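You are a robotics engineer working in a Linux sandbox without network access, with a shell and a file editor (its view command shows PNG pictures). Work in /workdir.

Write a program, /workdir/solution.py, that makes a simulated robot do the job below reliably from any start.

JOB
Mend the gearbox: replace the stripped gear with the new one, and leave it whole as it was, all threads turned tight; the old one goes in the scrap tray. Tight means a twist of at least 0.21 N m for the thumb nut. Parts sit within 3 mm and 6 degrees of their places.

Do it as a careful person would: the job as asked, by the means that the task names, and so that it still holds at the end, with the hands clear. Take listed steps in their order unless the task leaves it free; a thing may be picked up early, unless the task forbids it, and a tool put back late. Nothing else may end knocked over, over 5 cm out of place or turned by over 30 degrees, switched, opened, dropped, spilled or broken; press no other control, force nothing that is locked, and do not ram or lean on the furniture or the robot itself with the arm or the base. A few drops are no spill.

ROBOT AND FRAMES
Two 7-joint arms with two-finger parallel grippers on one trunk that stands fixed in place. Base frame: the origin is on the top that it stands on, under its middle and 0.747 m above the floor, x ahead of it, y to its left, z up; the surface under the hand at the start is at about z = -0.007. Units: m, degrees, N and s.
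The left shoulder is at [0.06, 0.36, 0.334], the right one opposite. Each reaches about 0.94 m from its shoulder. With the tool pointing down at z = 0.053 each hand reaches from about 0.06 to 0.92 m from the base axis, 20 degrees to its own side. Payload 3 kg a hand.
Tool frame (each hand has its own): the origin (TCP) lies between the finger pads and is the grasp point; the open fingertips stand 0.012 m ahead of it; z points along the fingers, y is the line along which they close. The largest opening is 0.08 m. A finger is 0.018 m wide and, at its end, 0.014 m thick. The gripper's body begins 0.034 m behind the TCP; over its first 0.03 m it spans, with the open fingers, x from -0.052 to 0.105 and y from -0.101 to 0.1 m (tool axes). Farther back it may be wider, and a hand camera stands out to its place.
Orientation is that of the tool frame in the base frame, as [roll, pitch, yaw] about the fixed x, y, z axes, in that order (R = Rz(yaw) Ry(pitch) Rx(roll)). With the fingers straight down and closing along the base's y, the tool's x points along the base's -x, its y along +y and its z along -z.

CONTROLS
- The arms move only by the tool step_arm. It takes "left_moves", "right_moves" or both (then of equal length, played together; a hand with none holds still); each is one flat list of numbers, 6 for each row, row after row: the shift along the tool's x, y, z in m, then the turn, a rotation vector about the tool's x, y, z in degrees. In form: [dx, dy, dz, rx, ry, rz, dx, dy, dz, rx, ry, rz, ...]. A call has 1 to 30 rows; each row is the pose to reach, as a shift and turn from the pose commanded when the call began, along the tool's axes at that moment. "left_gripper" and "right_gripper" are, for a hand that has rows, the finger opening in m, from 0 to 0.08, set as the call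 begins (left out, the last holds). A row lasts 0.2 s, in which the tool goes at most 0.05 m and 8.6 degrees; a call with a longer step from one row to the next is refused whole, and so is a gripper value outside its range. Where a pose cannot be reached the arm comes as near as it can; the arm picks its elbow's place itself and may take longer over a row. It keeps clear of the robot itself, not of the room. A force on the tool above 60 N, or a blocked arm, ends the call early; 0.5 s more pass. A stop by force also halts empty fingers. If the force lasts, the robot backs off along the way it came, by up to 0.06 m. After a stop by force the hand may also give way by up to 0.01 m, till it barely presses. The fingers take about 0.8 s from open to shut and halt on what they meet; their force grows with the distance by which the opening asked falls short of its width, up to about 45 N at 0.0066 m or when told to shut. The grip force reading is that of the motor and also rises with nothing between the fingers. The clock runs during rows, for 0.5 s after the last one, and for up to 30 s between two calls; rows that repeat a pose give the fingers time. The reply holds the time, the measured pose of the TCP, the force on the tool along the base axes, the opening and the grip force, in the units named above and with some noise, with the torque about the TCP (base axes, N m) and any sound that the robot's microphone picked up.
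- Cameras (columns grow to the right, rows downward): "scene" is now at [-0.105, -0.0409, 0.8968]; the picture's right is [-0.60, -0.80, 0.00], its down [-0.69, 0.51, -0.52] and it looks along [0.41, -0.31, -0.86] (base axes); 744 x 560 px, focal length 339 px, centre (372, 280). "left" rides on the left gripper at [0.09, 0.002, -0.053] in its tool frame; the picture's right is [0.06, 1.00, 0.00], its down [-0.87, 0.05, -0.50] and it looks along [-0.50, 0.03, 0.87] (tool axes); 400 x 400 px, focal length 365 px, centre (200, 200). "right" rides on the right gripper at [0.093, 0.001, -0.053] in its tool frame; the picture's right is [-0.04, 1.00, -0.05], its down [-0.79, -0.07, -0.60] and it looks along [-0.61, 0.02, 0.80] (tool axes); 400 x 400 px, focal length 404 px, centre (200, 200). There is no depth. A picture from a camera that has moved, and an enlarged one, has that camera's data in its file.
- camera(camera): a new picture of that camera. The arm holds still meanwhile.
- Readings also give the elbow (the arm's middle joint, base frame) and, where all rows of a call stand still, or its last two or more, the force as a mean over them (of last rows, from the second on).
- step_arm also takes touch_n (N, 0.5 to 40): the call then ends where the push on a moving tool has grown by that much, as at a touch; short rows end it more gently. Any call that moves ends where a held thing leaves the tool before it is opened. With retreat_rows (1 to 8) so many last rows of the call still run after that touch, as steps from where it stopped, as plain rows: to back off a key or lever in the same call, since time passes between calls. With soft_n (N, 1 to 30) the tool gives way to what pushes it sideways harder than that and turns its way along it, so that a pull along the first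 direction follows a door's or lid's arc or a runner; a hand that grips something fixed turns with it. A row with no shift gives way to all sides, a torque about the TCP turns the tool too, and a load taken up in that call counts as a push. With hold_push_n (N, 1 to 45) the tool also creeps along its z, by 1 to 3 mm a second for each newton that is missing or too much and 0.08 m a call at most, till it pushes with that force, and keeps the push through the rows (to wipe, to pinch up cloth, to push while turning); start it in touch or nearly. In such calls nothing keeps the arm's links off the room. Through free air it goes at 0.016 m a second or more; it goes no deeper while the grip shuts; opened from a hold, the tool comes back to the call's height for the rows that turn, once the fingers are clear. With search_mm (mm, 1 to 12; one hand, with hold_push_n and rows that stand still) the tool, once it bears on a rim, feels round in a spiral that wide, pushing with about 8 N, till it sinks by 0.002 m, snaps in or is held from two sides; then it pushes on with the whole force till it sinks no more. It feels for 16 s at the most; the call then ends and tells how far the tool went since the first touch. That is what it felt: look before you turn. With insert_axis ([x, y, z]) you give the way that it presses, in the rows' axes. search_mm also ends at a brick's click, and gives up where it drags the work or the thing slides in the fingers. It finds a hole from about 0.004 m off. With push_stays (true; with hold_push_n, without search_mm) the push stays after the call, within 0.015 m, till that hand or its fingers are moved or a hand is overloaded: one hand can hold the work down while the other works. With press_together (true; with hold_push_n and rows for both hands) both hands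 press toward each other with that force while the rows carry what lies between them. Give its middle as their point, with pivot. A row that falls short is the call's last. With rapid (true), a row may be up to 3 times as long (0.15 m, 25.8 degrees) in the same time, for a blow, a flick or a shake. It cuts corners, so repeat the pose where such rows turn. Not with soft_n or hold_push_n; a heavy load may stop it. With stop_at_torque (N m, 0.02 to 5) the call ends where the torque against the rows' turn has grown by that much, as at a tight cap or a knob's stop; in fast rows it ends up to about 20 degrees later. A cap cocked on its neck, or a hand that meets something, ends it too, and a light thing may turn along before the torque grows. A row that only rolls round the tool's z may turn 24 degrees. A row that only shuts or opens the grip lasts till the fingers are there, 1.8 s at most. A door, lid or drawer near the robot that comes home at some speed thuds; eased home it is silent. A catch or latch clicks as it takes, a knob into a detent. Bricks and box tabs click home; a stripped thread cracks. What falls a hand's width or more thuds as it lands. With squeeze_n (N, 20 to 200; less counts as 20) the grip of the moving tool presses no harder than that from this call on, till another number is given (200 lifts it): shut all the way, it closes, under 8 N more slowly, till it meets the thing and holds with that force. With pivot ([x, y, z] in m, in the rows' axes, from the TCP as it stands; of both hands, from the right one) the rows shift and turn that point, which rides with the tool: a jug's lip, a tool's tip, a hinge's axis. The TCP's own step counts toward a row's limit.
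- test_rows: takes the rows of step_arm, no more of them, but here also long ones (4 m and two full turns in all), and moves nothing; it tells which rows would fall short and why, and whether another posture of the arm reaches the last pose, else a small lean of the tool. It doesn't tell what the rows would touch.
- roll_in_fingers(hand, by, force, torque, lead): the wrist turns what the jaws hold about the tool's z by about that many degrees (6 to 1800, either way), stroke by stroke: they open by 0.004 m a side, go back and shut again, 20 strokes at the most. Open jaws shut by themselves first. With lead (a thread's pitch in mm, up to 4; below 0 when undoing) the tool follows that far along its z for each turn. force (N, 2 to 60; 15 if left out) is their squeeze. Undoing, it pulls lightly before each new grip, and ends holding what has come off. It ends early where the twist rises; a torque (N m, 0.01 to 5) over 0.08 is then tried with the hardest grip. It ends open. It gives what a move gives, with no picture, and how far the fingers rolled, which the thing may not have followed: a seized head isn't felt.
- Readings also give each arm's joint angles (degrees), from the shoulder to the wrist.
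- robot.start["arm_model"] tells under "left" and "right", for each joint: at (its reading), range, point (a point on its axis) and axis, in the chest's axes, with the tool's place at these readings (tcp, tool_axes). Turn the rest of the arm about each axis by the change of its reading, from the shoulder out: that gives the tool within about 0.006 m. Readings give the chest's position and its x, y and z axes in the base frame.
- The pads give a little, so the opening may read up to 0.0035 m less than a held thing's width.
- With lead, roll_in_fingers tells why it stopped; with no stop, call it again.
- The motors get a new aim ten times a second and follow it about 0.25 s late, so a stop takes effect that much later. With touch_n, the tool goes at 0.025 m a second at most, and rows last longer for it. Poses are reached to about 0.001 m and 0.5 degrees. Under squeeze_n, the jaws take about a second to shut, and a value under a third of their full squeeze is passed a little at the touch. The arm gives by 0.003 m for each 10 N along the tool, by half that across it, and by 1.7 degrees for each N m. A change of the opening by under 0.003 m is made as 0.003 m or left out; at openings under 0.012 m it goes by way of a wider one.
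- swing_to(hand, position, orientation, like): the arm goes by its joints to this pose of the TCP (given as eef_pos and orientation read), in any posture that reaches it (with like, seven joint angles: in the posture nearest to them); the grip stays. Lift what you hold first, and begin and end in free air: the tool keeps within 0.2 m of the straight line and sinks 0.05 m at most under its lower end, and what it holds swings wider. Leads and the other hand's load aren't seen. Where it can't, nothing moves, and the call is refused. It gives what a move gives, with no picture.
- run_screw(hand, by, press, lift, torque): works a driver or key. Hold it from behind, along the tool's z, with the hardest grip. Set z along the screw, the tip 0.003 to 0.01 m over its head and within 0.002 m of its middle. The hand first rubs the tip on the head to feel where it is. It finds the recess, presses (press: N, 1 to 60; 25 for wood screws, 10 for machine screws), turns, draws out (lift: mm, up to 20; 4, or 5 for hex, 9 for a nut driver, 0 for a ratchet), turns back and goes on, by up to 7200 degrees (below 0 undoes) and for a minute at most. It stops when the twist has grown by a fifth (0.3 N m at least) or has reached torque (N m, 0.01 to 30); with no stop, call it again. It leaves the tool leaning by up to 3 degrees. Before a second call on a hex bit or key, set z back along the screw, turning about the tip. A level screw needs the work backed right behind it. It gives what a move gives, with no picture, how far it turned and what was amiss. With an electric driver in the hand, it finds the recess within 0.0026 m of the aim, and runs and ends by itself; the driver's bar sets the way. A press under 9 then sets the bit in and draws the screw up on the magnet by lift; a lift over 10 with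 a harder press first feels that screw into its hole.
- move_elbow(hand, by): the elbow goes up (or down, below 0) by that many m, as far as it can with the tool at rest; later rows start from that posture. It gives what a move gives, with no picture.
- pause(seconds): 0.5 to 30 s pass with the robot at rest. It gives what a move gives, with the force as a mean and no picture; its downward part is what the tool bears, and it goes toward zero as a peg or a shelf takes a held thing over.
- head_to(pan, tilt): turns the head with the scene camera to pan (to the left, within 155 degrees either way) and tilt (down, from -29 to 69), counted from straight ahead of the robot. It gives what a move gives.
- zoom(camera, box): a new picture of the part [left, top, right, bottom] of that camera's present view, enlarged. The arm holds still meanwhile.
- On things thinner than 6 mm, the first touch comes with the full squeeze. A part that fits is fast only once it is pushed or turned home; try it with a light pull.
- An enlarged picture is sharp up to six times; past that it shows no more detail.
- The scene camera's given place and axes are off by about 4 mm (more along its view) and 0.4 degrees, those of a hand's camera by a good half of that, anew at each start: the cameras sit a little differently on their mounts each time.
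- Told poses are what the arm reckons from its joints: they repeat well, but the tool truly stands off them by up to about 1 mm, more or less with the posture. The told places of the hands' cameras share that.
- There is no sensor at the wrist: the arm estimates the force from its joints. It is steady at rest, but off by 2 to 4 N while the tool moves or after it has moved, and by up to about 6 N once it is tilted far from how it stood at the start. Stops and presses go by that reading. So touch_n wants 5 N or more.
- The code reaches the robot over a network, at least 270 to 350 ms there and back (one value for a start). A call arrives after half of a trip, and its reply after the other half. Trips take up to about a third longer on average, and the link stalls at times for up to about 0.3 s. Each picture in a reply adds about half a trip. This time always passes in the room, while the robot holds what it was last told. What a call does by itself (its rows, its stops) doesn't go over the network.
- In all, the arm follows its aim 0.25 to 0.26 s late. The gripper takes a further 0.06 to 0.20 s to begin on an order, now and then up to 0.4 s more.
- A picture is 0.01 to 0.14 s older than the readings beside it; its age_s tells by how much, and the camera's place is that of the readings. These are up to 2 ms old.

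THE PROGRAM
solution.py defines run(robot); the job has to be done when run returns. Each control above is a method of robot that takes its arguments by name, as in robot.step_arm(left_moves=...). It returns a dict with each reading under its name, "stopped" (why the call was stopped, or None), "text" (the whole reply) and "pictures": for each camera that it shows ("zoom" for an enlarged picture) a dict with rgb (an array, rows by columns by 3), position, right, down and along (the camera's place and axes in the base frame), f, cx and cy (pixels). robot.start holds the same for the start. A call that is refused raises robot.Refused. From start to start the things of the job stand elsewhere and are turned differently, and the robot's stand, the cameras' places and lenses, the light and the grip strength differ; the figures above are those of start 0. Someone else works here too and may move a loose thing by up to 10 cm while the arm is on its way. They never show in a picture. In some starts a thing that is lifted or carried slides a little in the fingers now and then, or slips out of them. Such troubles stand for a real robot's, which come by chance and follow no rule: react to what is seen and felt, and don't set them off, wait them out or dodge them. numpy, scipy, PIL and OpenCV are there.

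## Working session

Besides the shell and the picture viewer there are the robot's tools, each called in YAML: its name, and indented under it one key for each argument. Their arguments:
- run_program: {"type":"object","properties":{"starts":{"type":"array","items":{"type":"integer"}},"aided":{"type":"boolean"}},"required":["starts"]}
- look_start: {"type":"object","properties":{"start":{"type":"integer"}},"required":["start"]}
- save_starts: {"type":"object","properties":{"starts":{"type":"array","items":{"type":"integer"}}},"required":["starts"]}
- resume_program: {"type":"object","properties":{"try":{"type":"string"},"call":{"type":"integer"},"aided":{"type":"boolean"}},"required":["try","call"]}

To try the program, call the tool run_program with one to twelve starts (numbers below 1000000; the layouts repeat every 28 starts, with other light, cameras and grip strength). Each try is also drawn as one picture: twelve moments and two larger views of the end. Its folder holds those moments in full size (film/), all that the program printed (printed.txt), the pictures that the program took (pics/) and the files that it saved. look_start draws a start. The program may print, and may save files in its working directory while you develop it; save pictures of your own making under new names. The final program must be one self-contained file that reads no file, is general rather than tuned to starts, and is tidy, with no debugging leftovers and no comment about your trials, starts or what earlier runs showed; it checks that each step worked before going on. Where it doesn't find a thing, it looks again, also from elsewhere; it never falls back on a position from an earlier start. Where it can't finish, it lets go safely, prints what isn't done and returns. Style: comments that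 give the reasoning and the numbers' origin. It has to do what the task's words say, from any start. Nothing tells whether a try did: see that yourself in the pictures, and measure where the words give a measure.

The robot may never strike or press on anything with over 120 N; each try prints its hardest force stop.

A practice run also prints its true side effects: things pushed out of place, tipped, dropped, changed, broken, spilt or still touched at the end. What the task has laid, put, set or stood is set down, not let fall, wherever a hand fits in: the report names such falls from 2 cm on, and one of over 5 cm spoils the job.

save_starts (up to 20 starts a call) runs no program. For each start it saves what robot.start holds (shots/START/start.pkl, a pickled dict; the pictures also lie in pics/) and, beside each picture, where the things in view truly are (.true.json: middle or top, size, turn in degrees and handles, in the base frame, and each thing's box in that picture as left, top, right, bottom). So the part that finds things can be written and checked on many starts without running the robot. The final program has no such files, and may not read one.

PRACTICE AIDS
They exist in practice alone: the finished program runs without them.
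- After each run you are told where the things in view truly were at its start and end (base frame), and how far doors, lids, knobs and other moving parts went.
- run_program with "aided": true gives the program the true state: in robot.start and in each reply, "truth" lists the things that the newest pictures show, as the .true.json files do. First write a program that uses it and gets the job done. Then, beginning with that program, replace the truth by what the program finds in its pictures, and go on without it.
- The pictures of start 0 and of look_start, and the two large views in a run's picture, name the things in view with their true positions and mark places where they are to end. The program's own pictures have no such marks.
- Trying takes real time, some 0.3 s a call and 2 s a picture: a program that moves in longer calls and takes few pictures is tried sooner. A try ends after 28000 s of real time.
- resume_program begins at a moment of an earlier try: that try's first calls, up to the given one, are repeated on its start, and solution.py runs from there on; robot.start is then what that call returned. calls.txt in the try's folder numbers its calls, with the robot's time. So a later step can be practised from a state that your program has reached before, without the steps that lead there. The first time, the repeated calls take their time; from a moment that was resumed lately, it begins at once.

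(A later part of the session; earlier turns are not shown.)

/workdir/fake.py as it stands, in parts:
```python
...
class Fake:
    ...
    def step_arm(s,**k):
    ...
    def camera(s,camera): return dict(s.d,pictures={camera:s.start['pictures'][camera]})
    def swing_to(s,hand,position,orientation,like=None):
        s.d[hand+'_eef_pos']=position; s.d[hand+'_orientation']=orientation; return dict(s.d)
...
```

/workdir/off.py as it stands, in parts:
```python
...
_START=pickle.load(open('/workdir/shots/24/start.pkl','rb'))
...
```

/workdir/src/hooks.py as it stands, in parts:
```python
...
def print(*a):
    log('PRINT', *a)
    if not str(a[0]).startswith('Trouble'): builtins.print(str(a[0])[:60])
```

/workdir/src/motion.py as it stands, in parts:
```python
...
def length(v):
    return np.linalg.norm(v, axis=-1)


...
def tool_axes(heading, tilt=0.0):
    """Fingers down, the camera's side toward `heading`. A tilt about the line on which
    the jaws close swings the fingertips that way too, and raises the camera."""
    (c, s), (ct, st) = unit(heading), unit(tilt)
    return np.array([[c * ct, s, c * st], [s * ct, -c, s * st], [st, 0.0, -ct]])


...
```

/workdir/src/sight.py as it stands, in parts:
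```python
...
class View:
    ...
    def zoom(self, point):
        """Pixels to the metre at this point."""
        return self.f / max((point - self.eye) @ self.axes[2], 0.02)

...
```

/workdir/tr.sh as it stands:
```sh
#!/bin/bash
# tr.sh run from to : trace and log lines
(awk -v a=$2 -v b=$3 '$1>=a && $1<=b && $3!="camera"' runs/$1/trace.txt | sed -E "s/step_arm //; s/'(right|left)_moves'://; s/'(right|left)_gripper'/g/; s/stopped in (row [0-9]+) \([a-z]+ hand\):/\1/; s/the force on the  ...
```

```bash
cd /workdir && ./tr.sh 019_start71 228 300 70; grep -n "passed its limit" runs/019_start71/trace.txt | sed -E "s/.*\[('stopped|'the right)/\1/" | cut -c1-600
```

```text
228 514.6 {(2,[.0001,.0001,.0199,0,0,0])} [.5365,-.216,.0314] [179.9,-.1,152.2] [1.5,-.9,1.4] [.16,.14,.11] .0382 .1 [2.7,27.3,11.6,135.4,-16.4,18.5,56.4]
229 517.1 {(8,[-0,-0,.025,0,0,0]),'touch_n':9} [.5367,-.215,.007] [179.9,-.1,152.2] [.3,.1,1.5] [.06,.11,.27] .0382 .0 [4.6,31.3,9.5,134,-17.8,15.8,57.6]
230 518.5 {(1,[0,0,0,0,0,0]),g:.0} [.5365,-.2151,.0069] [179.9,-.1,152.2] [.3,0,1.3] [.05,.11,.26] .0248 41.2 [4.6,31.3,9.5,134,-17.8,15.8,57.6]
231 t518 take_hold  see_hold 0.84 bridge err[0.3 0.0 0.4] yaw0.1 lean0/0
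232 520.5 {(3,[0,0,-.032,0,0,0])} [.5362,-.215,.0389] [179.9,-.1,152.2] [.6,-.2,-.2] [.11,.05,.02] .0248 40.3 [2.7,26.1,11.9,135.8,-15.6,19.3,55.9]
233 526.2 {(24,[.0534,-.1353,-.0865,.1241,.0769,-153.5453])} [.4254,-.3102,.1247] [-179.9,-.2,-54.6] [2,-.4,-1] [.16,.36,.12] .0248 41.2 [-19.6,-5,28.9,162,5.9,22.2,-121.7]
234 t526 follow_slide  see_hold [-0,-0.2,-0.3] bridge err[0.7 -0.2 0.5] yaw0.5 lean0/0
235 528.0 {(2,[.0001,0,.0209,-.0498,-.1001,-.0091])} [.4255,-.3097,.1035] [-179.9,-.3,-54.6] [1.1,-.2,.6] [.07,.09,.2] .0248 40.5 [-21,.1,28.8,161.9,-.7,17.7,-116.9]
235 t528 offer bridge err[0.8 -0.7 0.3] yaw0.5 lean0/0 aim [-0.1,0.5] gearbox err[-0.1 -0.3 0.4] yaw-0.4 lean0/0
236 531.8 {(17,[-.0001,0,.0331,0,0,0]),'touch_n':6} [.4255,-.3099,.0785] [-179.9,-.2,-54.6] [1.5,-.7,-.1] [.17,.03,.19] .0248 41.0 [-24.7,6.6,29,161,-14.2,13.4,-107.5] ["row 15 TOUCH]
237 533.1 {(2,[0,0,0,0,0,0]),'hold_push_n':8,'search_mm':3} [.4258,-.3099,.0776] [-179.9,.2,-54.6] [1.6,-1.5,-2] [.06,.04,.2] .0248 40.8 [-25,6.9,29.4,160.8,-13.4,13.6,-108.2] ['the right tool went since the first touch: [-.0002, 0, -.0001]', 'row 2 the force 
237 t533 feel_for_hole 0.0029
238 534.1 {(4,[0,0,.0069,0,0,0]),'touch_n':7} [.4261,-.3098,.0774] [-179.8,.3,-54.6] [1.6,-.3,-.2] [.15,.22,.13] .0248 40.6 [-25,7,29.3,160.8,-13.4,13.5,-108.3] ["row 1 TOUCH]
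239 535.3 {(1,[0,0,0,0,0,0]),g:.0368} [.426,-.3098,.0774] [-179.9,.3,-54.6] [.2,.1,.8] [.16,.02,.2] .0369 .1 [-25,7,29.3,160.8,-13.4,13.5,-108.2]
240 536.8 {(3,[-.0002,-.0001,-.04,0,0,0])} [.426,-.31,.1179] [-179.8,.3,-54.7] [.9,.4,.2] [.08,.16,-.03] .0369 .0 [-26.1,-3.4,35.3,161.8,6.4,21.1,-122.3]
241 541.3 {(18,[-.0065,.0104,-.0784,.1835,.3917,117.5883]),g:.08} [.4146,-.311,.1959] [179.7,.1,-172.1] [1.3,.4,-.1] [-.02,-.01,.04] .0799 .1 [-34.4,-26.6,47,161,29.9,41.8,-21.7]
242 543.0 move_elbow {'hand':'right','by':.1} [.4147,-.3111,.1957] [179.7,.1,-172] [.9,-.6,-.4] [.07,.08,.18] .0799 .1 [-13.6,-20.9,23.8,162.1,14.1,38,-10.4] ['right hand out of reach, approached as far as the arm can: row 1']
243 t543 refine True 0.65 gearbox err[0.1 0.4 0.4] yaw-0.5 lean0/0
244 545.1 {(3,[-.0148,.0003,-.0145,.15,.05,-.043]),g:.08} [.4291,-.3092,.2105] [-179.8,0,-172] [1.1,-1.3,-.7] [.07,.07,.1] .0799 .0 [-14.5,-20.5,24.2,158.9,12.4,40.6,-9.2]
246 548.0 {(8,[-.088,.0002,.0341,-.118,40.0001,.0257]),g:.08} [.5164,-.2969,.1762] [179.7,-40.2,-171.8] [.3,-2,.6] [.47,-.07,.13] .0799 .0 [-15.4,23.6,25,112.1,-7.4,86.9,6.4]
247 t548 height_on_seat sits -0.0001 0.78 bridge T(bridge [0.426,-0.309,0.067] y-55.0 t0)
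248 552.1 {(13,[.0519,.1807,.1599,10.4854,-39.1559,-28.397]),g:.08} [.3488,-.1375,.0879] [-179.9,-.1,-142.6] [1.4,.1,.5] [.03,.14,.09] .0799 .0 [-3.3,3.9,38.5,162.1,-9.8,15.2,7.1]
249 t552 refine True 0.86 thumb nut err[-0.1 0.1 0.4] yaw0.1 lean0/0
250 555.3 {(7,[.03,.001,.034,-.0356,-.0621,-30.2566]),g:.04080257053850976} [.3249,-.1551,.0534] [180,.2,-112] [.6,-.5,.6] [.08,.01,.25] .0409 .0 [1.6,10.5,26.6,164.1,-36.1,7.8,-4.4]
251 t555 refine True 0.76 thumb nut err[0.3 -0.0 0.4] yaw-0.4 lean0/0
252 557.2 {(2,[-.0001,-.0003,.0198,0,0,0])} [.3254,-.1551,.0341] [-180,.2,-112.2] [1.4,-.4,.2] [.07,.06,.31] .0409 .0 [10.7,15.3,15.2,161.5,-47.3,5.2,4.8]
253 559.6 {(8,[0,-0,.025,0,0,0]),'touch_n':9} [.3251,-.1546,.0092] [-180,.2,-112.1] [.7,-.2,.9] [.1,-.04,.16] .0409 .1 [21.6,21.3,3.1,158,-57.5,1.1,14.2]
254 561.0 {(1,[0,0,0,0,0,0]),g:.0} [.3252,-.1546,.0093] [180,.2,-112.2] [.8,0,.9] [.1,-.03,.16] .0272 40.6 [21.6,21.2,3.1,158.1,-57.5,1.1,14.2]
255 t561 take_hold  see_hold 0.46 thumb nut err[0.1 0.1 0.4] yaw0.6 lean0/0
256 563.0 {(3,[-.0001,0,-.032,0,0,0])} [.3249,-.1548,.0406] [180,.2,-112.2] [1.8,-.7,-.5] [.22,.24,.04] .0272 41.1 [7.7,13.7,18.9,162.5,-43.8,6.2,1.9]
257 568.1 {(19,[.0646,-.0877,-.0869,-.1392,.1043,-106.3322])} [.3825,-.2476,.1278] [-179.9,.3,-5.6] [.9,-1.1,-.9] [.13,.24,.02] .0272 40.7 [-23.1,-12.4,48.2,165.8,23.2,24.5,-171.2]
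258 t568 follow_slide  see_hold [-0,-0,-0.3] thumb nut err[-0.2 0.4 1.2] yaw0.2 lean0/0
259 569.9 {(2,[-.0002,.0003,.0213,-.0497,.1501,.1136])} [.3818,-.2482,.1061] [-179.9,0,-5.7] [1.6,-1,.6] [.24,.17,.04] .0272 41.3 [-27.7,-6.1,51.1,166.4,15.7,18,-166.1]
259 t570 offer thumb nut err[0.2 -0.2 0.5] yaw0.1 lean0/0 aim [-0.1,-0.1] gearbox err[0.1 0.4 0.4] yaw-0.5 lean0/0
260 572.2 {(7,[0,0,.0129,0,0,0]),'touch_n':6} [.3806,-.2487,.096] [180,.1,-5.6] [-1.5,.1,2.4] [.1,.27,.2] .0272 40.8 [-30.7,-2.9,52.3,166.7,8.9,15.4,-161.4] ["row 7 TOUCH]
261 576.2 {(16,[0,0,.002,0,-0,173.6825])} [.3814,-.2476,.095] [-179.9,-.2,-179.4] [-16.3,2.8,33.2] [-.05,.07,.02] .0272 41.1 [-47.2,-3.5,69.9,166.2,12.5,15.6,9.9]
262 577.4 {(4,[0,0,0,0,0,46.3153])} [.3818,-.2473,.0954] [-179.9,-.1,176.1] [2.4,-1.2,-13.1] [.48,.41,.15] .0274 40.7 [-47.4,-3.8,70.4,166.2,13.5,15.6,13.9] ['row 2 the force on the tool passed its limit at 116 N (the readings are from after the stop)]
263 579.6 {(2,[0,-0,-.003,0,0,0])} [.3805,-.2463,.0953] [179.4,-.2,176.2] [.5,4.8,-3.4] [-.56,.15,.16] .0272 40.8 [-45.9,-3.8,69.4,166.4,16,15.4,11.8]
263 t580 comes_up False -0.1 [0.5,4.8,-3.4]
264 581.2 {(1,[0,0,0,0,0,0]),g:.04080257053850976} [.3811,-.2457,.0936] [179,-.1,176.1] [1.1,.9,1] [-.09,.23,.1] .0373 .0 [-47.1,-2.8,69.9,166.4,14.1,14.7,13] ['row 1 the force on the tool passed its limit at 78 N (the readings are from after the stop)]
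265 582.8 {(3,[.0001,.0005,-.03,0,0,0])} [.3809,-.2452,.1245] [179.2,-.1,176.3] [1.8,-1.2,-.3] [.13,.2,.01] .0274 .1 [-33,-14.3,60.5,165.5,32.7,24.9,.4]
266 585.1 {(7,[-.0372,-.0615,-.073,.9071,-.0079,-11.6741]),g:.08} [.4134,-.3103,.1961] [-180,.1,-172] [.7,-.7,.7] [.07,.15,.07] .0799 .0 [-32.7,-26.3,45.5,161.3,28.5,41.4,-20.5]
267 586.8 move_elbow {'hand':'right','by':.1} [.4136,-.3103,.1962] [-180,.1,-172] [1.6,-.4,.4] [.04,.18,.02] .0799 .0 [-8.8,-20.6,18.8,162.4,10.6,37.6,-7.6] ['right hand out of reach, approached as far as the arm can: row 1']
268 t587 refine True 0.68 gearbox err[0.8 0.3 0.4] yaw-0.4 lean0/0
269 593.0 {(22,[.0257,.0692,.0708,-.0641,.0191,-146.8735]),g:.04080257053850976} [.3786,-.2452,.1249] [-179.8,0,-25.3] [1,.1,.9] [.09,.08,.33] .041 .2 [19.6,-8.8,.2,167.4,.5,21.3,-135.3]
270 595.7 {(9,[.0001,.0001,.0298,0,0,0]),'touch_n':9} [.3788,-.2455,.0955] [-179.8,0,-25.4] [1.9,-.5,.8] [.22,.18,.37] .041 .1 [19.7,-1.8,.2,167.1,.6,14.6,-135.4]
271 598.7 {(10,[-0,0,.0006,-0,-0,179.9982]),g:0,'stop_at_torque':.45} [.3789,-.2459,.095] [-179.8,.1,154.8] [.4,-.7,1.1] [.19,.07,.2] .029 40.3 [11.7,-1.7,8.2,166.9,.3,14.9,44.8]
272 602.0 {(10,[0,0,0,0,0,-179.9982]),g:.038802570538509766} [.3785,-.2456,.0948] [179.8,.2,-24.6] [1.1,.5,.3] [-.02,.04,.08] .0391 .1 [18.3,-1.7,1.6,166.8,.2,15.1,-135.7]
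273 605.6 {(10,[-0,0,.0006,0,-0,179.9982]),g:0,'stop_at_torque':.45} [.3786,-.2459,.094] [179.8,.1,154.8] [1.9,-.4,1.9] [.04,.18,.2] .029 40.3 [11.1,-1.5,8.9,167.1,1.3,14.3,43.9]
274 608.8 {(10,[0,0,0,-0,0,-179.9982]),g:.038802570538509766} [.3786,-.2456,.094] [179.9,.1,-24.7] [1.7,-.8,.8] [.05,.11,.09] .0391 .0 [17.2,-1.5,2.6,166.9,.2,14.7,-135.7]
275 611.8 {(10,[-0,0,.0006,0,-0,179.9982]),g:0,'stop_at_torque':.45} [.3785,-.246,.0934] [179.9,.1,155] [1.8,-.3,.3] [.07,.17,.13] .029 40.8 [10.7,-1.4,9.3,167.1,.9,14.1,44.1]
276 614.8 {(10,[0,0,0,0,0,-179.9982]),g:.038802570538509766} [.3785,-.2456,.0935] [180,0,-24.6] [2,-.4,1.5] [.13,.24,.19] .0391 .0 [16.4,-1.3,3.5,166.9,.2,14.4,-135.8]
277 617.9 {(10,[-0,0,.0006,-0,-0,179.9982]),g:0,'stop_at_torque':.45} [.3786,-.2458,.0928] [179.9,0,154.6] [2.1,-1.5,.6] [.19,.31,.2] .029 40.7 [10.5,-1.2,9.5,167,.9,14.1,44.4]
278 620.9 {(10,[0,0,0,-0,0,-179.9982]),g:.038802570538509766} [.3789,-.2458,.0929] [-179.8,.1,-24.7] [2,-.5,1.3] [.12,.31,.23] .0391 .0 [15.7,-1.2,4.2,166.9,1.2,14.3,-136.5]
279 624.3 {(10,[-0,0,.0006,0,-0,179.9982]),g:0,'stop_at_torque':.45} [.3785,-.2457,.092] [-179.9,.2,155] [2.2,-1.5,1.9] [.11,.37,.22] .029 41.0 [10.1,-1.1,9.7,167,0,14,44.9]
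280 627.4 {(10,[0,0,0,0,0,-179.9982]),g:.038802570538509766} [.3786,-.2452,.092] [180,-.2,-24.7] [2.2,-.5,1.8] [.17,.18,.21] .0391 .1 [14.8,-1,5,167,-.1,14,-135.3]
281 630.4 {(10,[-0,0,.0006,-0,0,179.9982]),g:0,'stop_at_torque':.45} [.3787,-.2459,.0914] [179.9,-.1,154.9] [1.5,.3,1.4] [.13,.21,.19] .029 40.5 [10.6,-.9,9.3,166.9,1.1,14,43.9]
282 633.5 {(10,[0,0,0,-0,0,-179.9982]),g:.038802570538509766} [.379,-.2456,.0915] [180,-.1,-24.8] [2.1,.4,1.2] [.02,.21,.13] .0391 .0 [14.3,-.8,5.5,166.9,.1,13.9,-135.5]
283 634.7 {(2,[0,0,0,-0,-0,14.9999]),g:.038802570538509766} [.3792,-.2459,.0916] [180,-.1,-40.4] [1.4,-.1,1.3] [.05,.1,.07] .0391 .1 [13.9,-.9,5.8,166.8,-.1,13.9,-119.7]
284 635.9 {(1,[0,0,0,0,0,0]),g:.0} [.3782,-.2459,.0915] [180,-.1,-40.3] [.7,-.2,1.1] [.05,.03,.09] .0283 41.3 [13.9,-.9,5.9,167,-.1,13.9,-119.8]
285 637.5 {(2,[0,0,0,0,0,-14.9999]),g:.038802570538509766} [.3782,-.2457,.0914] [180,-.1,-24.9] [.5,-.9,1] [.22,.05,.17] .0392 .0 [14.3,-.9,5.5,167,-.1,13.8,-135.3]
286 638.9 {(1,[0,0,0,0,0,0]),g:.0} [.3781,-.246,.0916] [180,-.1,-25] [.6,-1.6,1.1] [.23,.06,.15] .029 41.3 [14.3,-.9,5.5,167,-.1,13.8,-135.1]
287 640.4 {(2,[0,0,0,0,0,-14.9999]),g:.038802570538509766} [.3781,-.2458,.0916] [180,-.1,-9.7] [1.4,-.1,1.7] [.05,.25,.13] .0391 .1 [14.6,-.9,5.2,167,.1,13.8,-150.6]
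288 641.8 {(1,[0,0,0,0,0,0]),g:.0} [.3783,-.246,.092] [179.9,-.1,-9.9] [.7,-1.9,.8] [.01,.21,.14] .0275 40.7 [14.6,-1,5.2,167,-.1,13.9,-150.2]
289 643.4 {(2,[0,0,0,0,0,-3.4744]),g:.038802570538509766} [.3784,-.2458,.0921] [-180,-.1,-6.8] [1.1,-.8,.3] [.03,.18,-.01] .0385 .1 [14.7,-1,5.1,167,-.1,13.9,-153.3]
290 655.0 {(30,[-0,0,.0041,0,-0,167.9983]),g:0,'stop_at_torque':.3} [.3779,-.246,.0915] [179.9,-.1,-174.6] [-5.2,-1.4,14.2] [.13,.27,.2] .0272 41.7 [14.6,-.9,5.2,166.9,.7,14.1,13.8]
291 656.2 {(2,[0,0,0,0,0,11.9999]),'stop_at_torque':.3} [.3779,-.2459,.0914] [179.9,-.1,173.2] [-5.4,-1.5,13.6] [.1,.18,.18] .0272 40.6 [14.7,-.9,5.2,166.9,.8,14,25.9]
292 659.7 {(10,[-0,0,-.0035,0,0,-179.9982]),g:.038802570538509766} [.3787,-.2455,.091] [179.7,0,-6.3] [2.5,-.4,.9] [.06,.17,.06] .0391 .1 [17.1,-.7,2.6,166.8,-.9,14,-153.2]
293 669.8 {(30,[-0,0,.0041,0,-0,167.9983]),g:0,'stop_at_torque':.3} [.3776,-.2459,.0905] [179.7,0,-174.5] [-3.9,-1.9,10.9] [.16,.21,.19] .0272 41.4 [17.4,-.8,2.5,167.1,1.4,13.6,13.1]
294 671.0 {(2,[0,0,0,0,0,11.9999]),'stop_at_torque':.3} [.3776,-.2457,.0904] [179.7,0,173.5] [-4.7,-2.1,11.4] [.52,.13,.22] .0272 40.9 [17.4,-.7,2.6,167.1,1.3,13.5,25.2]
'the right tool went since the first touch: [-0.0002, 0.0, -0.0001]', 'stopped in row 2 (right hand): the force on the tool passed its limit at 60 N (the readings are from after the stop); the commanded pose is now the measured one']
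'stopped in row 2 (right hand): the force on the tool passed its limit at 116 N (the readings are from after the stop); the commanded pose is now the measured one']
'stopped in row 1 (right hand): the force on the tool passed its limit at 78 N (the readings are from after the stop); the commanded pose is now the measured one']
```

```bash
cd /workdir && ls runs/019_start71 runs/019_start71/film; cat runs/019_start71/printed.txt | head; sed -n 259,268p runs/019_start71/calls.txt | cut -c1-300; cat off.py | head -60
```

```text
runs/019_start71:
calls.txt
film
film.png
log.txt
pics
printed.txt
shots.pkl
solution.py
trace.txt

runs/019_start71/film:
00_0s.png
01_37s.png
02_63s.png
03_125s.png
04_161s.png
05_241s.png
06_308s.png
07_430s.png
08_533s.png
09_733s.png
10_862s.png
11_973s.png
The gearbox is mended.
259 569.9 s step_arm
260 572.2 s step_arm
261 576.2 s step_arm
262 577.4 s step_arm
263 579.6 s step_arm
264 581.2 s step_arm
265 582.8 s step_arm
266 585.1 s step_arm
267 586.8 s move_elbow
268 587.1 s camera
# offline helpers
import pickle,glob,sys,time
for f in ['hdr.py','src/motion.py','src/sight.py','src/parts.py','src/table.py','src/hand.py','src/job.py']:
    try: exec(compile(open('/workdir/'+f).read(),f,'exec'))
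    except FileNotFoundError: pass
from mont import mont
np.set_printoptions(precision=4,suppress=True,linewidth=200)
def shots(run):
    out=[]
    with open(f'/workdir/runs/{run}/shots.pkl','rb') as f:
        try:
            while 1: out.append(pickle.load(f))
        except EOFError: return out
def tr(s,name,near=None):
    c=[t for t in s['truth'] if name in t['name'] and 'centre' in t and 'size' in t]
    if not c: return None
    return c[0] if near is None else min(c,key=lambda t:length(np.array(t['centre'][:2])-near[:2]))
def tpose(s,name,k=None,near=None):
    t=tr(s,name,near)
    if not t and name=='scrap': t=[dict(centre=t['top'],foot_top_z=[t['top'][2]-0.004],yaw=t['yaw']) for t in s['truth'] if 'scrap' in t['name']][0]
    return t and Pose(*t['centre'][:2],t['foot_top_z'][0],t['yaw'],k or tr(s,'housing')['size'][0]/0.19)
def mkview(s,mount=np.zeros(6)):
    if s['cam']=='scene': return View(s['pic'])
    R=turn('xyz',s['o']); v=View(s['pic'],R,mount); w=s['opening']/2
    for g in(-1,1): v.cover(np.array([[x*a,g*(w+y),z] for x in(-1,1) for a,y,z in((0.011,-0.002,0.014),(0.011,0.017,0.014),(0.013,-0.002,-0.04),(0.013,0.034,-0.02),(0.013,0.034,-0.04))])@R.T+s['p'])
    return v
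def draw(view,items,size=400,crop=None,gain=True):
    im=view.rgb; o=np.zeros(2); h=max(im.shape[:2])
    if crop is not None:
        px=outline(*items[0],view)[1]; px=px[sample(view.open,px)>.5] if (sample(view.open,px)>.5).any() else px; h=np.ptp(px,axis=0).max()*crop; o=(px.max(0)+px.min(0))/2-h/2
    z=size/h; im=cv2.warpAffine(im,np.array([[z,0,-o[0]*z],[0,z,-o[1]*z]]),(size,size if crop else int(im.shape[0]*z)),flags=cv2.INTER_CUBIC)
    im=np.uint8(np.clip(255*(np.clip(im,0,255)/np.percentile(im,99))**0.7 if gain else im,0,255))[...,::-1].copy()
    for sh,po in items:
        px=outline(sh,po,view)[1]
        for q in (px[sample(view.open,px)>.5]-o)*z: cv2.circle(im,tuple(int(v) for v in np.round(q)),1 if size>450 else 0,(255,255,0),-1)
    return im
RUNS=[r.split('/')[-1] for r in sorted(glob.glob('/workdir/runs/01[345]_*'))]
class _R: pass
def arms(s):
    r=_R(); r.start=_START; return {h:Arm(r,h,s['readings']) for h in('left','right')}
_START=pickle.load(open('/workdir/shots/24/start.pkl','rb'))
def mkview(s,mount=np.zeros(6)):
    A=arms(s)
    if s['cam']=='scene':
        v=View(s['pic'])
        for a in A.values(): cover_arm(v,a)
    else: v=View(s['pic'],A[s['cam']].R,mount); cover_fingers(v,A[s['cam']])
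    return v
```

View /workdir/runs/019_start71/film/08_533s.png

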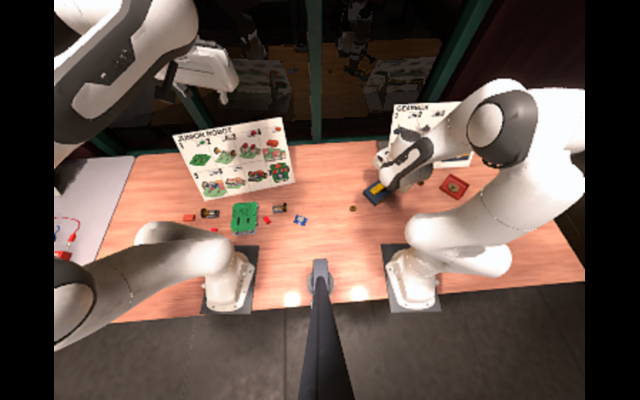

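```bash
cd /workdir && cat > solution.py <<'E'
import numpy as np
def run(robot):
    def show(tag, r):
        print(tag, r['t'], r['right_eef_pos'], r['right_orientation'], r['right_ft_force'], r['right_ft_torque'], r['right_opening'], r['right_joint angles'], r['right_elbow'], r['stopped'])
    def truth(r):
        for t in r.get('truth', []):
            if any(k in t['name'] for k in ('nut', 'housing', 'bridge')): print('   ', t['name'], t.get('centre'), t.get('yaw'), t.get('tilt'))
    show('start', robot.start)
    for i in range(3):
        r = robot.camera(camera='right'); show('cam', r)
    truth(r)
    show('pause', robot.pause(seconds=1))
    robot.camera(camera='scene')
    robot.zoom(camera='scene', box=[420, 120, 744, 420])
    for i in range(2):
        show('hold', robot.step_arm(right_moves=[0] * 6))
    show('elbow', robot.move_elbow(hand='right', by=0.1))
    show('pause', robot.pause(seconds=1))
    r = robot.camera(camera='right'); show('cam', r); truth(r)
E
```

```text
(no output)
```

resume_program:
  try: "019_start71"
  call: 261
  aided: true

```text
start 71: the program crashed; ended at 577 s after 1 calls; force stops 1, the hardest at 60 N; side effects: drive nut is still touched; picture: runs/020_start71/film.png
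truly, at the start (base frame, m): gearbox housing middle [0.398, -0.326, 0.039], turned -35.0 degrees; step gear middle [0.385, -0.317, 0.044], turned -35.0 degrees; new gear middle [0.341, -0.707, 0.003], turned 70.0 degrees; gear bridge middle [0.398, -0.326, 0.067], turned -35.0 degrees; thumb nut middle [0.336, -0.282, 0.081], turned 142.0 degrees; thumb nut middle [0.459, -0.37, 0.081], turned 77.0 degrees; stripped gear middle [0.415, -0.338, 0.049], turned -35.0 degrees; scrap tray top [0.433, -0.656, -0.004], turned 138.0 degrees; scrap tray middle [0.433, -0.656, 0.006], turned 138.0 degrees; gearbox leaflet middle [0.65, -0.551, 0.13], turned -87.0 degrees
truly, at the end (base frame, m): gearbox housing middle [0.424, -0.309, 0.039], turned -54.0 degrees; step gear middle [0.416, -0.296, 0.044], turned -54.0 degrees; new gear middle [0.437, -0.326, 0.049], turned -152.0 degrees; gear bridge middle [0.424, -0.308, 0.067], turned -55.0 degrees; thumb nut middle [0.381, -0.247, 0.087], turned 68.0 degrees; thumb nut middle [0.46, -0.5, 0.0], turned 65.0 degrees; stripped gear middle [0.433, -0.654, 0.006], turned 168.0 degrees; scrap tray top [0.434, -0.656, -0.004], turned 138.0 degrees; motor pinion middle [0.397, -0.27, 0.033], turned to 0.0 degrees (shut 0.0, open 360.0); control board middle [0.269, 0.087, 0.002], turned -111.0 degrees; gearbox leaflet middle [0.65, -0.551, 0.13], turned -87.0 degrees; scrap tray middle [0.434, -0.656, 0.006], turned 138.0 degrees; wheel motor middle [0.325, 0.182, 0.018], turned -86.0 degrees
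truly, parts that move: motor pinion turns from 0 (shut) to 360 (open) degrees: 0 at the start, 0 to 0 on the way, 0 at the end
start 576.2 [0.3815, -0.2476, 0.095] [-179.9, -0.2, -179.4] [-16.3, 2.8, 33.2] [-0.05, 0.07, 0.02] 0.0272 [-47.2, -3.5, 69.9, 166.2, 12.5, 15.6, 9.9] [0.123, -0.3141, 0.6511] None
Traceback (most recent call last):
  File "solution.py", line 10, in run
    r = robot.camera(camera='right'); show('cam', r)
                                      ~~~~^^^^^^^^^^
  File "solution.py", line 4, in show
    print(tag, r['t'], r['right_eef_pos'], r['right_orientation'], r['right_ft_force'], r['right_ft_torque'], r['right_opening'], r['right_joint angles'], r['right_elbow'], r['stopped'])
               ~^^^^^
KeyError: 't'
```

```bash
cd /workdir && cat > solution.py <<'E'
import numpy as np
def run(robot):
    def show(tag, r):
        print(tag, r['t'], r['right_eef_pos'], r['right_orientation'], r['right_ft_force'], r['right_ft_torque'], r['right_opening'], r['right_joint angles'], r['stopped'])
    def truth(r):
        for t in r.get('truth', []):
            if any(k in t['name'] for k in ('nut', 'housing')): print('   ', t['name'], t.get('centre'), t.get('yaw'), t.get('tilt'))
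    for i in range(3):
        show('pause', robot.pause(seconds=0.5))
    r = robot.camera(camera='right'); truth(r)
    robot.zoom(camera='scene', box=[420, 120, 744, 420])
    for i in range(3):
        show('hold', robot.step_arm(right_moves=[0] * 6))
    for i in range(5):
        show('turn', robot.step_arm(right_moves=[0, 0, 0, 0, 0, 3]))
    r = robot.camera(camera='right'); truth(r)
E
```

```text
(no output)
```

resume_program:
  try: "019_start71"
  call: 261
  aided: true

```text
start 71: the program ran to its end; ended at 596 s after 14 calls; force stops 2, the hardest at 124 N; side effects: drive nut is still touched; picture: runs/021_start71/film.png
truly, at the start (base frame, m): gearbox housing middle [0.398, -0.326, 0.039], turned -35.0 degrees; step gear middle [0.385, -0.317, 0.044], turned -35.0 degrees; new gear middle [0.341, -0.707, 0.003], turned 70.0 degrees; gear bridge middle [0.398, -0.326, 0.067], turned -35.0 degrees; thumb nut middle [0.336, -0.282, 0.081], turned 142.0 degrees; thumb nut middle [0.459, -0.37, 0.081], turned 77.0 degrees; stripped gear middle [0.415, -0.338, 0.049], turned -35.0 degrees; scrap tray top [0.433, -0.656, -0.004], turned 138.0 degrees; scrap tray middle [0.433, -0.656, 0.006], turned 138.0 degrees; gearbox leaflet middle [0.65, -0.551, 0.13], turned -87.0 degrees
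truly, at the end (base frame, m): gearbox housing middle [0.419, -0.301, 0.039], turned -55.0 degrees; step gear middle [0.411, -0.289, 0.044], turned -55.0 degrees; new gear middle [0.432, -0.318, 0.049], turned -153.0 degrees; gear bridge middle [0.419, -0.301, 0.067], turned -56.0 degrees; thumb nut middle [0.376, -0.239, 0.086], turned 54.0 degrees; thumb nut middle [0.46, -0.5, 0.0], turned 65.0 degrees; stripped gear middle [0.433, -0.654, 0.006], turned 168.0 degrees; scrap tray top [0.434, -0.656, -0.004], turned 138.0 degrees; motor pinion middle [0.392, -0.262, 0.033], turned to 0.0 degrees (shut 0.0, open 360.0); control board middle [0.269, 0.087, 0.002], turned -111.0 degrees; gearbox leaflet middle [0.65, -0.551, 0.13], turned -87.0 degrees; scrap tray middle [0.434, -0.656, 0.006], turned 138.0 degrees; wheel motor middle [0.325, 0.182, 0.018], turned -86.0 degrees
truly, parts that move: motor pinion turns from 0 (shut) to 360 (open) degrees: 0 at the start, 0 to 0 on the way, 0 at the end
pause 577.6 [0.3812, -0.2464, 0.0953] [-179.9, 0.0, -179.4] [1.0, -1.4, -9.4] [0.32, 0.01, 0.11] 0.0274 [-46.7, -3.8, 69.9, 166.3, 13.3, 15.5, 9.7] stopped (right hand): the force on the tool passed its limit at 112 N (the readings are from after the stop); the commanded pose is now the measured one
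pause 582.4 [0.3801, -0.2417, 0.0951] [179.9, 0.5, -178.5] [-1.0, 3.8, -3.6] [-0.13, -0.07, 0.24] 0.0274 [-46.0, -3.5, 69.9, 166.6, 13.2, 14.5, 9.7] stopped (right hand): the force on the tool passed its limit at 124 N (the readings are from after the stop); the commanded pose is now the measured one
pause 585.7 [0.379, -0.2403, 0.0947] [179.6, 0.6, -178.5] [-7.5, -2.8, 19.1] [0.46, 0.66, 0.1] 0.0272 [-45.3, -3.5, 69.6, 166.7, 13.9, 14.1, 9.3] None
    gearbox housing [0.42, -0.302, 0.039] -55.0 0
    thumb nut [0.377, -0.24, 0.086] 69.0 0
    thumb nut [0.46, -0.5, 0.0] 65.0 0
hold 587.7 [0.3788, -0.2399, 0.0947] [179.5, 0.6, -178.5] [-15.1, -0.3, 32.6] [0.08, 0.34, 0.14] 0.0272 [-45.4, -3.3, 69.7, 166.7, 13.9, 14.2, 9.2] None
hold 588.7 [0.3788, -0.2398, 0.0947] [179.4, 0.3, -178.6] [-10.9, 2.2, 15.0] [-0.18, -0.09, 0.14] 0.0272 [-45.3, -3.3, 69.6, 166.6, 14.5, 14.5, 8.8] None
hold 589.7 [0.3786, -0.2399, 0.0947] [179.4, 0.3, -178.7] [0.5, 1.2, -10.4] [0.09, 0.34, 0.05] 0.0272 [-45.1, -3.5, 69.5, 166.6, 14.9, 14.6, 8.6] None
turn 590.8 [0.3784, -0.2399, 0.0947] [179.2, 0.4, 178.5] [5.0, -0.2, -13.3] [0.22, 0.58, 0.0] 0.0272 [-45.0, -3.5, 69.6, 166.7, 15.7, 14.4, 10.8] None
turn 591.8 [0.3785, -0.2399, 0.0946] [179.4, 0.6, 175.6] [-8.7, -0.3, 17.8] [0.36, 0.57, 0.16] 0.0272 [-45.8, -3.5, 70.3, 166.7, 14.7, 14.1, 14.6] None
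turn 593.0 [0.3784, -0.2402, 0.0946] [179.1, 0.4, 172.6] [-15.6, 3.0, 29.9] [-0.36, 0.12, 0.1] 0.0272 [-45.9, -3.4, 70.4, 166.7, 15.6, 14.1, 16.8] None
turn 594.0 [0.3786, -0.2401, 0.0946] [179.1, 0.4, 169.5] [-3.3, -0.2, 3.5] [0.49, 0.56, 0.02] 0.0272 [-46.2, -3.5, 70.7, 166.7, 15.8, 14.2, 19.7] None
turn 595.1 [0.3789, -0.2401, 0.0945] [179.2, 0.5, 166.7] [-17.8, -0.1, 34.3] [0.05, 0.15, 0.15] 0.0272 [-47.0, -3.4, 71.4, 166.7, 15.0, 14.0, 23.1] None
    gearbox housing [0.42, -0.301, 0.039] -55.0 0
    thumb nut [0.377, -0.239, 0.086] 54.0 0
    thumb nut [0.46, -0.5, 0.0] 65.0 0
```

```bash
cd /workdir && cat > kin.py <<'E'
from off import *
import re,ast
M=_START['arm_model']
def fk(side,q):
    m=M[side]; pts=np.array(m['point'],float); ax=np.array(m['axis'],float); tcp=np.array(m['tcp'],float); R=np.array(m['tool_axes'],float).T
    for i in range(7):
        r=Rotation.from_rotvec(ax[i]*np.radians(q[i]-m['at'][i])).as_matrix()
        pts[i+1:]=(pts[i+1:]-pts[i])@r.T+pts[i]; ax[i+1:]=ax[i+1:]@r.T; tcp=r@(tcp-pts[i])+pts[i]; R=r@R
    return pts,ax,tcp,R
def jac(side,q):
    pts,ax,tcp,R=fk(side,q); return np.r_[np.cross(ax,tcp-pts).T,ax.T]
def gain(side,q):
    # joint radians per metre of pure translation, worst direction
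    return np.linalg.svd(np.linalg.pinv(jac(side,q))[:,:3])[1][0]
def rows(run):
    for l in open(f'/workdir/runs/{run}/trace.txt'):
        w=l.split()
        if len(w)>10 and w[2]=='step_arm':
            try: yield dict(n=int(w[0]),t=float(w[1]),arg=w[3],side='left' if 'left_moves' in w[3] else 'right',p=np.array(eval(w[4])),F=np.array(eval(w[6])),M=np.array(eval(w[7])),open=float(w[8]),grip=float(w[9]),q=np.array(eval(w[10])),rest=' '.join(w[11:]))
            except Exception as e: pass
if __name__=='__main__':
    print(M['right']['range'])
    runs=[r.split('/')[-1] for r in sorted(glob.glob('/workdir/runs/01[3-9]_*'))]
    G=[]
    for run in runs:
        try: R=list(rows(run))
        except FileNotFoundError: continue
        for r in R:
            if 'passed its limit' in r['rest'] or length(r['F'])>24:
                print(run,r['n'],r['arg'][14:90],r['F'],r['q'],'gain %.1f'%gain(r['side'],r['q']),re.findall(r'limit at \d+',r['rest']))
            if r['grip']>10 and r['p'][2]<0.11: G.append((gain(r['side'],r['q']),abs(r['q'][2])))
    G=np.array(G); print(np.percentile(G,[5,25,50,75,90,97,99,100],axis=0).T)
E
python3 kin.py | cut -c1-230 | head -70
```

```text
Traceback (most recent call last):
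  File "/workdir/kin.py", line 3, in <module>
    M=_START['arm_model']
      ^^^^^^
NameError: name '_START' is not defined
```

```bash
cd /workdir && sed -i 's/^from off import \*/from off import *\nfrom off import _START/' kin.py && python3 kin.py | cut -c1-230 | head -70
```

```text
[[-164.0, 164.0], [-99.0, 99.0], [-164.0, 164.0], [6.0, 174.0], [-164.0, 164.0], [-33.0, 179.0], [-209.0, 119.0]]
018_start26 280 :(30,[0.0,-0.0,0.0041,-0.0,0.0,167.9983]),'right_gripper':0.0,'stop_at_torqu [-10.6   0.   23. ] [ 86.   11.3 -54.5 157.5  30.7  18.1   0.4] gain 20.6 []
018_start41 161 :(9,[-0.0003,-0.0,0.0252,0.0,0.0,0.0]),'touch_n':6} [ 0.7 -2.7  0.1] [ -30.1   36.4    5.5  120.6   -8.    23.2 -129.7] gain 4.8 ['limit at 60']
018_start7 127 :(1,[0.0,0.0,0.0,0.0,0.0,0.0]),'right_gripper':0.0} [-10.8 -13.6  29.3] [  5.5  -1.6  49.6 166.4   4.5  14.8  26.6] gain 26.0 []
018_start7 130 :(8,[-0.0,-0.0,-0.0036,-0.0,-0.0,-134.9986]),'right_gripper':0.0} [-1.6 -4.2  9.2] [  9.   -1.8  46.7 166.7   4.9  14.6 -35.1] gain 23.8 ['limit at 60']
019_start71 237 :(2,[0.0,0.0,0.0,0.0,0.0,0.0]),'hold_push_n':8,'search_mm':3} [ 1.6 -1.5 -2. ] [ -25.     6.9   29.4  160.8  -13.4   13.6 -108.2] gain 14.9 ['limit at 60']
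019_start71 261 :(16,[0.0,0.0,0.002,0.0,-0.0,173.6825])} [-16.3   2.8  33.2] [-47.2  -3.5  69.9 166.2  12.5  15.6   9.9] gain 42.8 []
019_start71 262 :(4,[0.0,0.0,0.0,0.0,0.0,46.3153])} [  2.4  -1.2 -13.1] [-47.4  -3.8  70.4 166.2  13.5  15.6  13.9] gain 42.1 ['limit at 116']
019_start71 264 :(1,[0.0,0.0,0.0,0.0,0.0,0.0]),'right_gripper':0.04080257053850976} [1.1 0.9 1. ] [-47.1  -2.8  69.9 166.4  14.1  14.7  13. ] gain 45.3 ['limit at 78']
019_start73 145 :(10,[0.0,-0.0,-0.0002,-0.0,-0.0,-179.9982]),'right_gripper':0.0} [-12.6  -6.   26.5] [  35.3   -1.3   26.9  164.7    2.8   16.5 -134. ] gain 11.3 []
[[  4.6923   5.9176   7.0276   9.0263  12.576   18.902   24.0208  42.7921]
 [  1.4      7.4     14.8     25.1     41.78    56.1     61.856  151.5   ]]
```

```bash
cd /workdir && cat > t.py <<'E'
from kin import *
def ik(side,p,R,q,fix=None):
    q=np.array(q,float)
    for _ in range(60):
        pts,ax,tcp,Rq=fk(side,q); e=np.r_[p-tcp,Rotation.from_matrix(R@Rq.T).as_rotvec()]
        J=jac(side,q)
        if fix is not None: J[:,fix]=0
        q+=np.clip(np.degrees(np.linalg.pinv(J)@e),-8,8)
    return q,length(e)
sh=np.array(M['right']['point'][0])
for z in (0.095,0.01):
  for r in (0.32,0.335,0.35,0.37,0.4,0.45,0.55,0.68):
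    out=[]; q=[0,10,0,150,0,20,0]
    for q3 in (0,5,10,15,20,30,45,60):
        q[2]=q3
        q,e=ik('right',np.array([sh[0]+r,sh[1],z-0.334]),tool_axes(180),q,2); out.append('%5.1f%s'%(gain('right',q),'' if e<1e-4 else '?'))
        if q3==0: q0=q.copy()
    print(z,r,np.round(q0),*out)
E
python3 t.py
```

```text
0.095 0.32 [ -0.  -4.   0. 170.  -0.  14.   0.]   6.5   6.7   7.5   8.7  10.1  13.4  19.0  24.1
0.095 0.335 [ -0.  -2.   0. 168.  -0.  15.   0.]   6.1   6.4   7.2   8.5  10.1  13.9  21.2  30.5
0.095 0.35 [ -0.  -0.  -0. 165.  -0.  15.   0.]   5.7   6.0   6.9   8.2   9.8  13.8  22.3  37.2
0.095 0.37 [ -0.   2.   0. 161.  -0.  16.   0.]   5.3   5.6   6.5   7.7   9.2  12.9  21.0  33.7
0.095 0.4 [ -0.   6.   0. 156.  -0.  18.   0.]   4.9   5.1   5.8   6.8   8.0  10.9  16.1  18.6
0.095 0.45 [ -0.  11.  -0. 147.  -0.  22.   0.]   4.4   4.5   5.0   5.6   6.4   8.0  10.1   9.7
0.095 0.55 [ -0.  23.  -0. 127.  -0.  30.   0.]   4.6   4.6   4.6   4.7   4.9   5.3   5.8   5.6
0.095 0.68 [-0. 40.  0. 96. -0. 44. -0.]   6.1   6.1   6.1   6.1   6.1   6.2   6.3   6.2
0.01 0.32 [  0.  19.   0. 166.   0.  -5.  -0.]   5.8   8.2  14.7?  13.7?  12.7?  10.9?  10.6?   8.6
0.01 0.335 [  0.  19.  -0. 163.   0.  -3.  -0.]   5.5  11.2?   7.6?   7.2?   6.8?   7.6?  11.5?  15.7?
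0.01 0.35 [  0.  20.  -0. 161.   0.  -1.  -0.]   5.3   6.7?   6.4?   6.3?   6.7?   7.9?  11.3?  20.0?
0.01 0.37 [ -0.  21.  -0. 158.  -0.   1.   0.]   5.0  10.0  12.0  12.6  12.5  11.2   8.9   6.6
0.01 0.4 [ -0.  23.  -0. 153.  -0.   5.   0.]   4.6   6.5   8.5   9.6  10.0   9.6   7.9   6.0
0.01 0.45 [ -0.  26.  -0. 144.  -0.  10.   0.]   4.3   4.6   5.5   6.4   6.9   7.2   6.4   5.2
0.01 0.55 [ -0.  35.  -0. 124.  -0.  21.   0.]   4.6   4.7   4.7   4.7   4.8   4.9   5.0   4.8
0.01 0.68 [-0. 50. -0. 93. -0. 37.  0.]   6.3   6.3   6.3   6.3   6.4   6.4   6.4   6.3
```

```bash
cd /workdir && cat > solution.py <<'E'
import numpy as np
def run(robot):
    def show(tag, r):
        print(tag, r['t'], r['right_eef_pos'], r['right_orientation'], r['right_ft_force'], r['right_opening'], r['right_joint angles'], r['stopped']); return r
    r0 = r = show('start', robot.start)
    def swing(q):
        return show('swing', robot.swing_to(hand='right', position=r0['right_eef_pos'], orientation=r0['right_orientation'], like=[float(v) for v in q]))
    q0 = np.array(r['right_joint angles']); q1 = np.array([19.2, q0[1], 0, q0[3], 0, q0[5], -155])
    r = swing((q0 + q1) / 2); print(r['text'][-300:])
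    r = swing(q1)
    r = swing(q1)
    show('hold', robot.step_arm(right_moves=[0] * 6))
    r = swing(q0)
    r = swing(q1)
    show('hold', robot.step_arm(right_moves=[0] * 6))
    show('down', robot.step_arm(right_moves=[0, 0, 0.01, 0, 0, 0]))
E
```

```text
(no output)
```

resume_program:
  try: "019_start71"
  call: 257
  aided: true

```text
start 71: the program ran to its end; ended at 581 s after 8 calls; force stops 1, the hardest at 60 N; side effects: drive nut is still touched; picture: runs/022_start71/film.png
truly, at the start (base frame, m): gearbox housing middle [0.398, -0.326, 0.039], turned -35.0 degrees; step gear middle [0.385, -0.317, 0.044], turned -35.0 degrees; new gear middle [0.341, -0.707, 0.003], turned 70.0 degrees; gear bridge middle [0.398, -0.326, 0.067], turned -35.0 degrees; thumb nut middle [0.336, -0.282, 0.081], turned 142.0 degrees; thumb nut middle [0.459, -0.37, 0.081], turned 77.0 degrees; stripped gear middle [0.415, -0.338, 0.049], turned -35.0 degrees; scrap tray top [0.433, -0.656, -0.004], turned 138.0 degrees; scrap tray middle [0.433, -0.656, 0.006], turned 138.0 degrees; gearbox leaflet middle [0.65, -0.551, 0.13], turned -87.0 degrees
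truly, at the end (base frame, m): gearbox housing middle [0.426, -0.31, 0.039], turned -54.0 degrees; step gear middle [0.417, -0.297, 0.044], turned -54.0 degrees; new gear middle [0.439, -0.327, 0.049], turned -152.0 degrees; gear bridge middle [0.426, -0.309, 0.067], turned -55.0 degrees; thumb nut middle [0.383, -0.247, 0.109], turned -118.0 degrees; thumb nut middle [0.46, -0.5, 0.0], turned 65.0 degrees; stripped gear middle [0.433, -0.654, 0.006], turned 168.0 degrees; scrap tray top [0.434, -0.656, -0.004], turned 138.0 degrees; motor pinion middle [0.398, -0.271, 0.033], turned to 0.0 degrees (shut 0.0, open 360.0); control board middle [0.269, 0.087, 0.002], turned -111.0 degrees; gearbox leaflet middle [0.65, -0.551, 0.13], turned -87.0 degrees; scrap tray middle [0.434, -0.656, 0.006], turned 138.0 degrees; wheel motor middle [0.325, 0.182, 0.018], turned -86.0 degrees
truly, parts that move: motor pinion turns from 0 (shut) to 360 (open) degrees: 0 at the start, 0 to 0 on the way, 0 at the end
start 568.1 [0.3825, -0.2478, 0.1278] [-179.9, 0.3, -5.6] [0.9, -1.1, -0.9] 0.0272 [-23.1, -12.4, 48.2, 165.8, 23.2, 24.5, -171.2] None
swing 569.9 [0.3826, -0.2482, 0.128] [180.0, 0.3, -5.6] [1.2, 0.7, -0.5] 0.0272 [-1.0, -9.7, 22.6, 166.5, 9.8, 23.0, -162.0] None
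right_grasp_force: 40.6
right_joint angles: [-1.0, -9.7, 22.6, 166.5, 9.8, 23.0, -162.0]
right_elbow: [0.0829, -0.3291, 0.6581]
chest position: [-0.0001, -0.0002, 0.3339]
chest axes: [[1.0, 0.0, 0.0], [0.0, 1.0, 0.0], [0.0, 0.0, 1.0]]
head pan, tilt: [-0.1, 62.0]
stops so far: 1, the hardest at 60 N
swing 571.6 [0.3826, -0.248, 0.1278] [180.0, 0.3, -5.6] [1.3, 0.2, 0.4] 0.0272 [19.6, -9.0, -0.4, 166.6, 0.0, 22.7, -155.3] None
swing 572.7 [0.3827, -0.2481, 0.128] [180.0, 0.3, -5.6] [1.3, 0.1, 0.4] 0.0272 [19.5, -9.0, -0.4, 166.6, 0.1, 22.7, -155.3] None
hold 573.7 [0.3827, -0.248, 0.128] [180.0, 0.3, -5.6] [1.3, 0.2, 0.4] 0.0272 [19.5, -9.0, -0.4, 166.6, 0.1, 22.7, -155.3] None
swing 576.1 [0.3827, -0.2479, 0.1278] [-179.9, 0.4, -5.7] [2.1, 0.7, 0.6] 0.0272 [-19.9, -11.7, 44.4, 165.9, 20.9, 24.3, -169.8] None
swing 578.5 [0.3823, -0.2476, 0.1278] [-179.6, 0.4, -5.7] [1.8, -0.7, 0.9] 0.0272 [19.8, -9.1, -0.6, 166.7, 1.1, 22.5, -156.1] None
hold 579.5 [0.3824, -0.2476, 0.128] [-179.6, 0.3, -5.7] [1.8, -0.8, 0.9] 0.0272 [19.7, -9.1, -0.5, 166.7, 1.1, 22.5, -156.1] None
down 580.5 [0.3826, -0.2474, 0.1179] [-179.6, 0.3, -5.7] [0.9, 0.9, -1.1] 0.0272 [19.8, -6.8, -0.6, 166.7, 1.2, 20.2, -156.3] None
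```

```bash
cd /workdir && cat > t.py <<'E'
from kin import *
runs=[r.split('/')[-1] for r in sorted(glob.glob('/workdir/runs/01[89]_*'))]
for run in runs:
    R=list(rows(run)); segs=[]; cur=[]
    for r in R:
        if cur and length(r['p']-cur[0]['p'])>0.013:
            if len(cur)>14: segs.append(cur)
            cur=[]
        cur.append(r)
    print(run[4:],R[-1]['side'][0],' | '.join('q2 %.0f q3 %.0f>%.0f>%.0f g%.0f'%(s[0]['q'][1],s[0]['q'][2],s[len(s)//2]['q'][2],s[-1]['q'][2],max(gain(r['side'],r['q']) for r in s)) for s in segs))
# deviation on joint-linear swing
for a,b in (([-23.1,-12.4,48.2,165.8,23.2,24.5,-171.2],[19.6,-9.0,-0.4,166.6,0.0,22.7,-155.3]),([-1.0,-9.7,22.6,166.5,9.8,23.0,-162.0],[19.6,-9.0,-0.4,166.6,0.0,22.7,-155.3])):
    a,b=np.array(a),np.array(b); print(fk('right',(a+b)/2)[2]-(fk('right',a)[2]+fk('right',b)[2])/2)
E
python3 t.py
```

```text
start11 r q2 5 q3 24>24>16 g20 | q2 0 q3 15>1>-6 g9 | q2 3 q3 -5>-6>4 g7 | q2 -0 q3 -27>-8>-16 g12
start12 r q2 15 q3 36>64>62 g9 | q2 -0 q3 -1>15>10 g8 | q2 11 q3 3>4>-2 g6 | q2 -2 q3 -11>6>5 g7
start18 r q2 17 q3 30>60>59 g8 | q2 -2 q3 26>30>16 g14 | q2 15 q3 -22>-48>-20 g8 | q2 -3 q3 -28>7>11 g13
start2 l q2 -4 q3 2>6>28 g10 | q2 -1 q3 -7>4>15 g7 | q2 -6 q3 24>26>24 g13 | q2 -3 q3 42>20>22 g15
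start25 r q2 -1 q3 26>25>12 g13 | q2 -2 q3 6>-1>-1 g8 | q2 -3 q3 -14>12>10 g9 | q2 -4 q3 -26>0>-5 g11
start26 r q2 6 q3 26>22>43 g21 | q2 -0 q3 17>2>-4 g11 | q2 5 q3 -20>-53>-32 g21 | q2 -4 q3 -45>-17>-20 g22
start34 r 
start4 r q2 24 q3 5>7>42 g6
start41 r q2 -4 q3 40>-5>-13 g18 | q2 13 q3 -16>10>10 g6 | q2 -5 q3 -14>-4>-16 g10 | q2 12 q3 -24>-52>-21 g10
start7 r q2 7 q3 30>61>58 g20 | q2 -2 q3 52>36>17 g28 | q2 5 q3 -6>16>17 g8 | q2 -3 q3 -11>14>13 g10
start34 l 
start4 r q2 37 q3 6>38>40 g6 | q2 21 q3 8>43>46 g6 | q2 37 q3 3>5>-23 g6 | q2 21 q3 8>-26>11 g5
start57 r 
start59 r q2 16 q3 30>56>56 g9 | q2 -3 q3 31>17>16 g15 | q2 13 q3 -12>-8>-16 g8 | q2 -4 q3 -24>15>19 g10
start66 r q2 14 q3 21>48>49 g10 | q2 -2 q3 35>19>14 g18
start69 r q2 -5 q3 44>18>10 g18 | q2 12 q3 6>32>25 g8 | q2 -6 q3 1>3>-15 g11 | q2 11 q3 -18>-46>-22 g10
start70 r q2 -2 q3 9>24>15 g12 | q2 -4 q3 13>2>2 g9 | q2 -4 q3 -13>14>15 g11 | q2 -6 q3 -40>-14>-12 g15
start71 r q2 -0 q3 38>15>7 g20 | q2 8 q3 14>36>32 g13 | q2 -2 q3 0>5>-1 g7 | q2 7 q3 -27>-59>-28 g17
start73 r q2 1 q3 30>31>27 g18 | q2 -2 q3 18>8>5 g11 | q2 -2 q3 -47>22>22 g21 | q2 -3 q3 -16>8>6 g9
start75 r q2 5 q3 30>56>48 g25 | q2 9 q3 23>20>44 g14 | q2 3 q3 -17>20>5 g13 | q2 8 q3 -23>-27>-27 g15
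start78 r q2 -0 q3 28>24>15 g14 | q2 -1 q3 8>-1>-2 g7 | q2 -2 q3 -10>9>10 g8
start80 r q2 36 q3 6>40>42 g6 | q2 20 q3 8>5>37 g6 | q2 34 q3 3>5>-24 g6 | q2 19 q3 12>-16>2 g5
[0.003  0.0018 0.0061]
[0.0006 0.0003 0.001 ]
```

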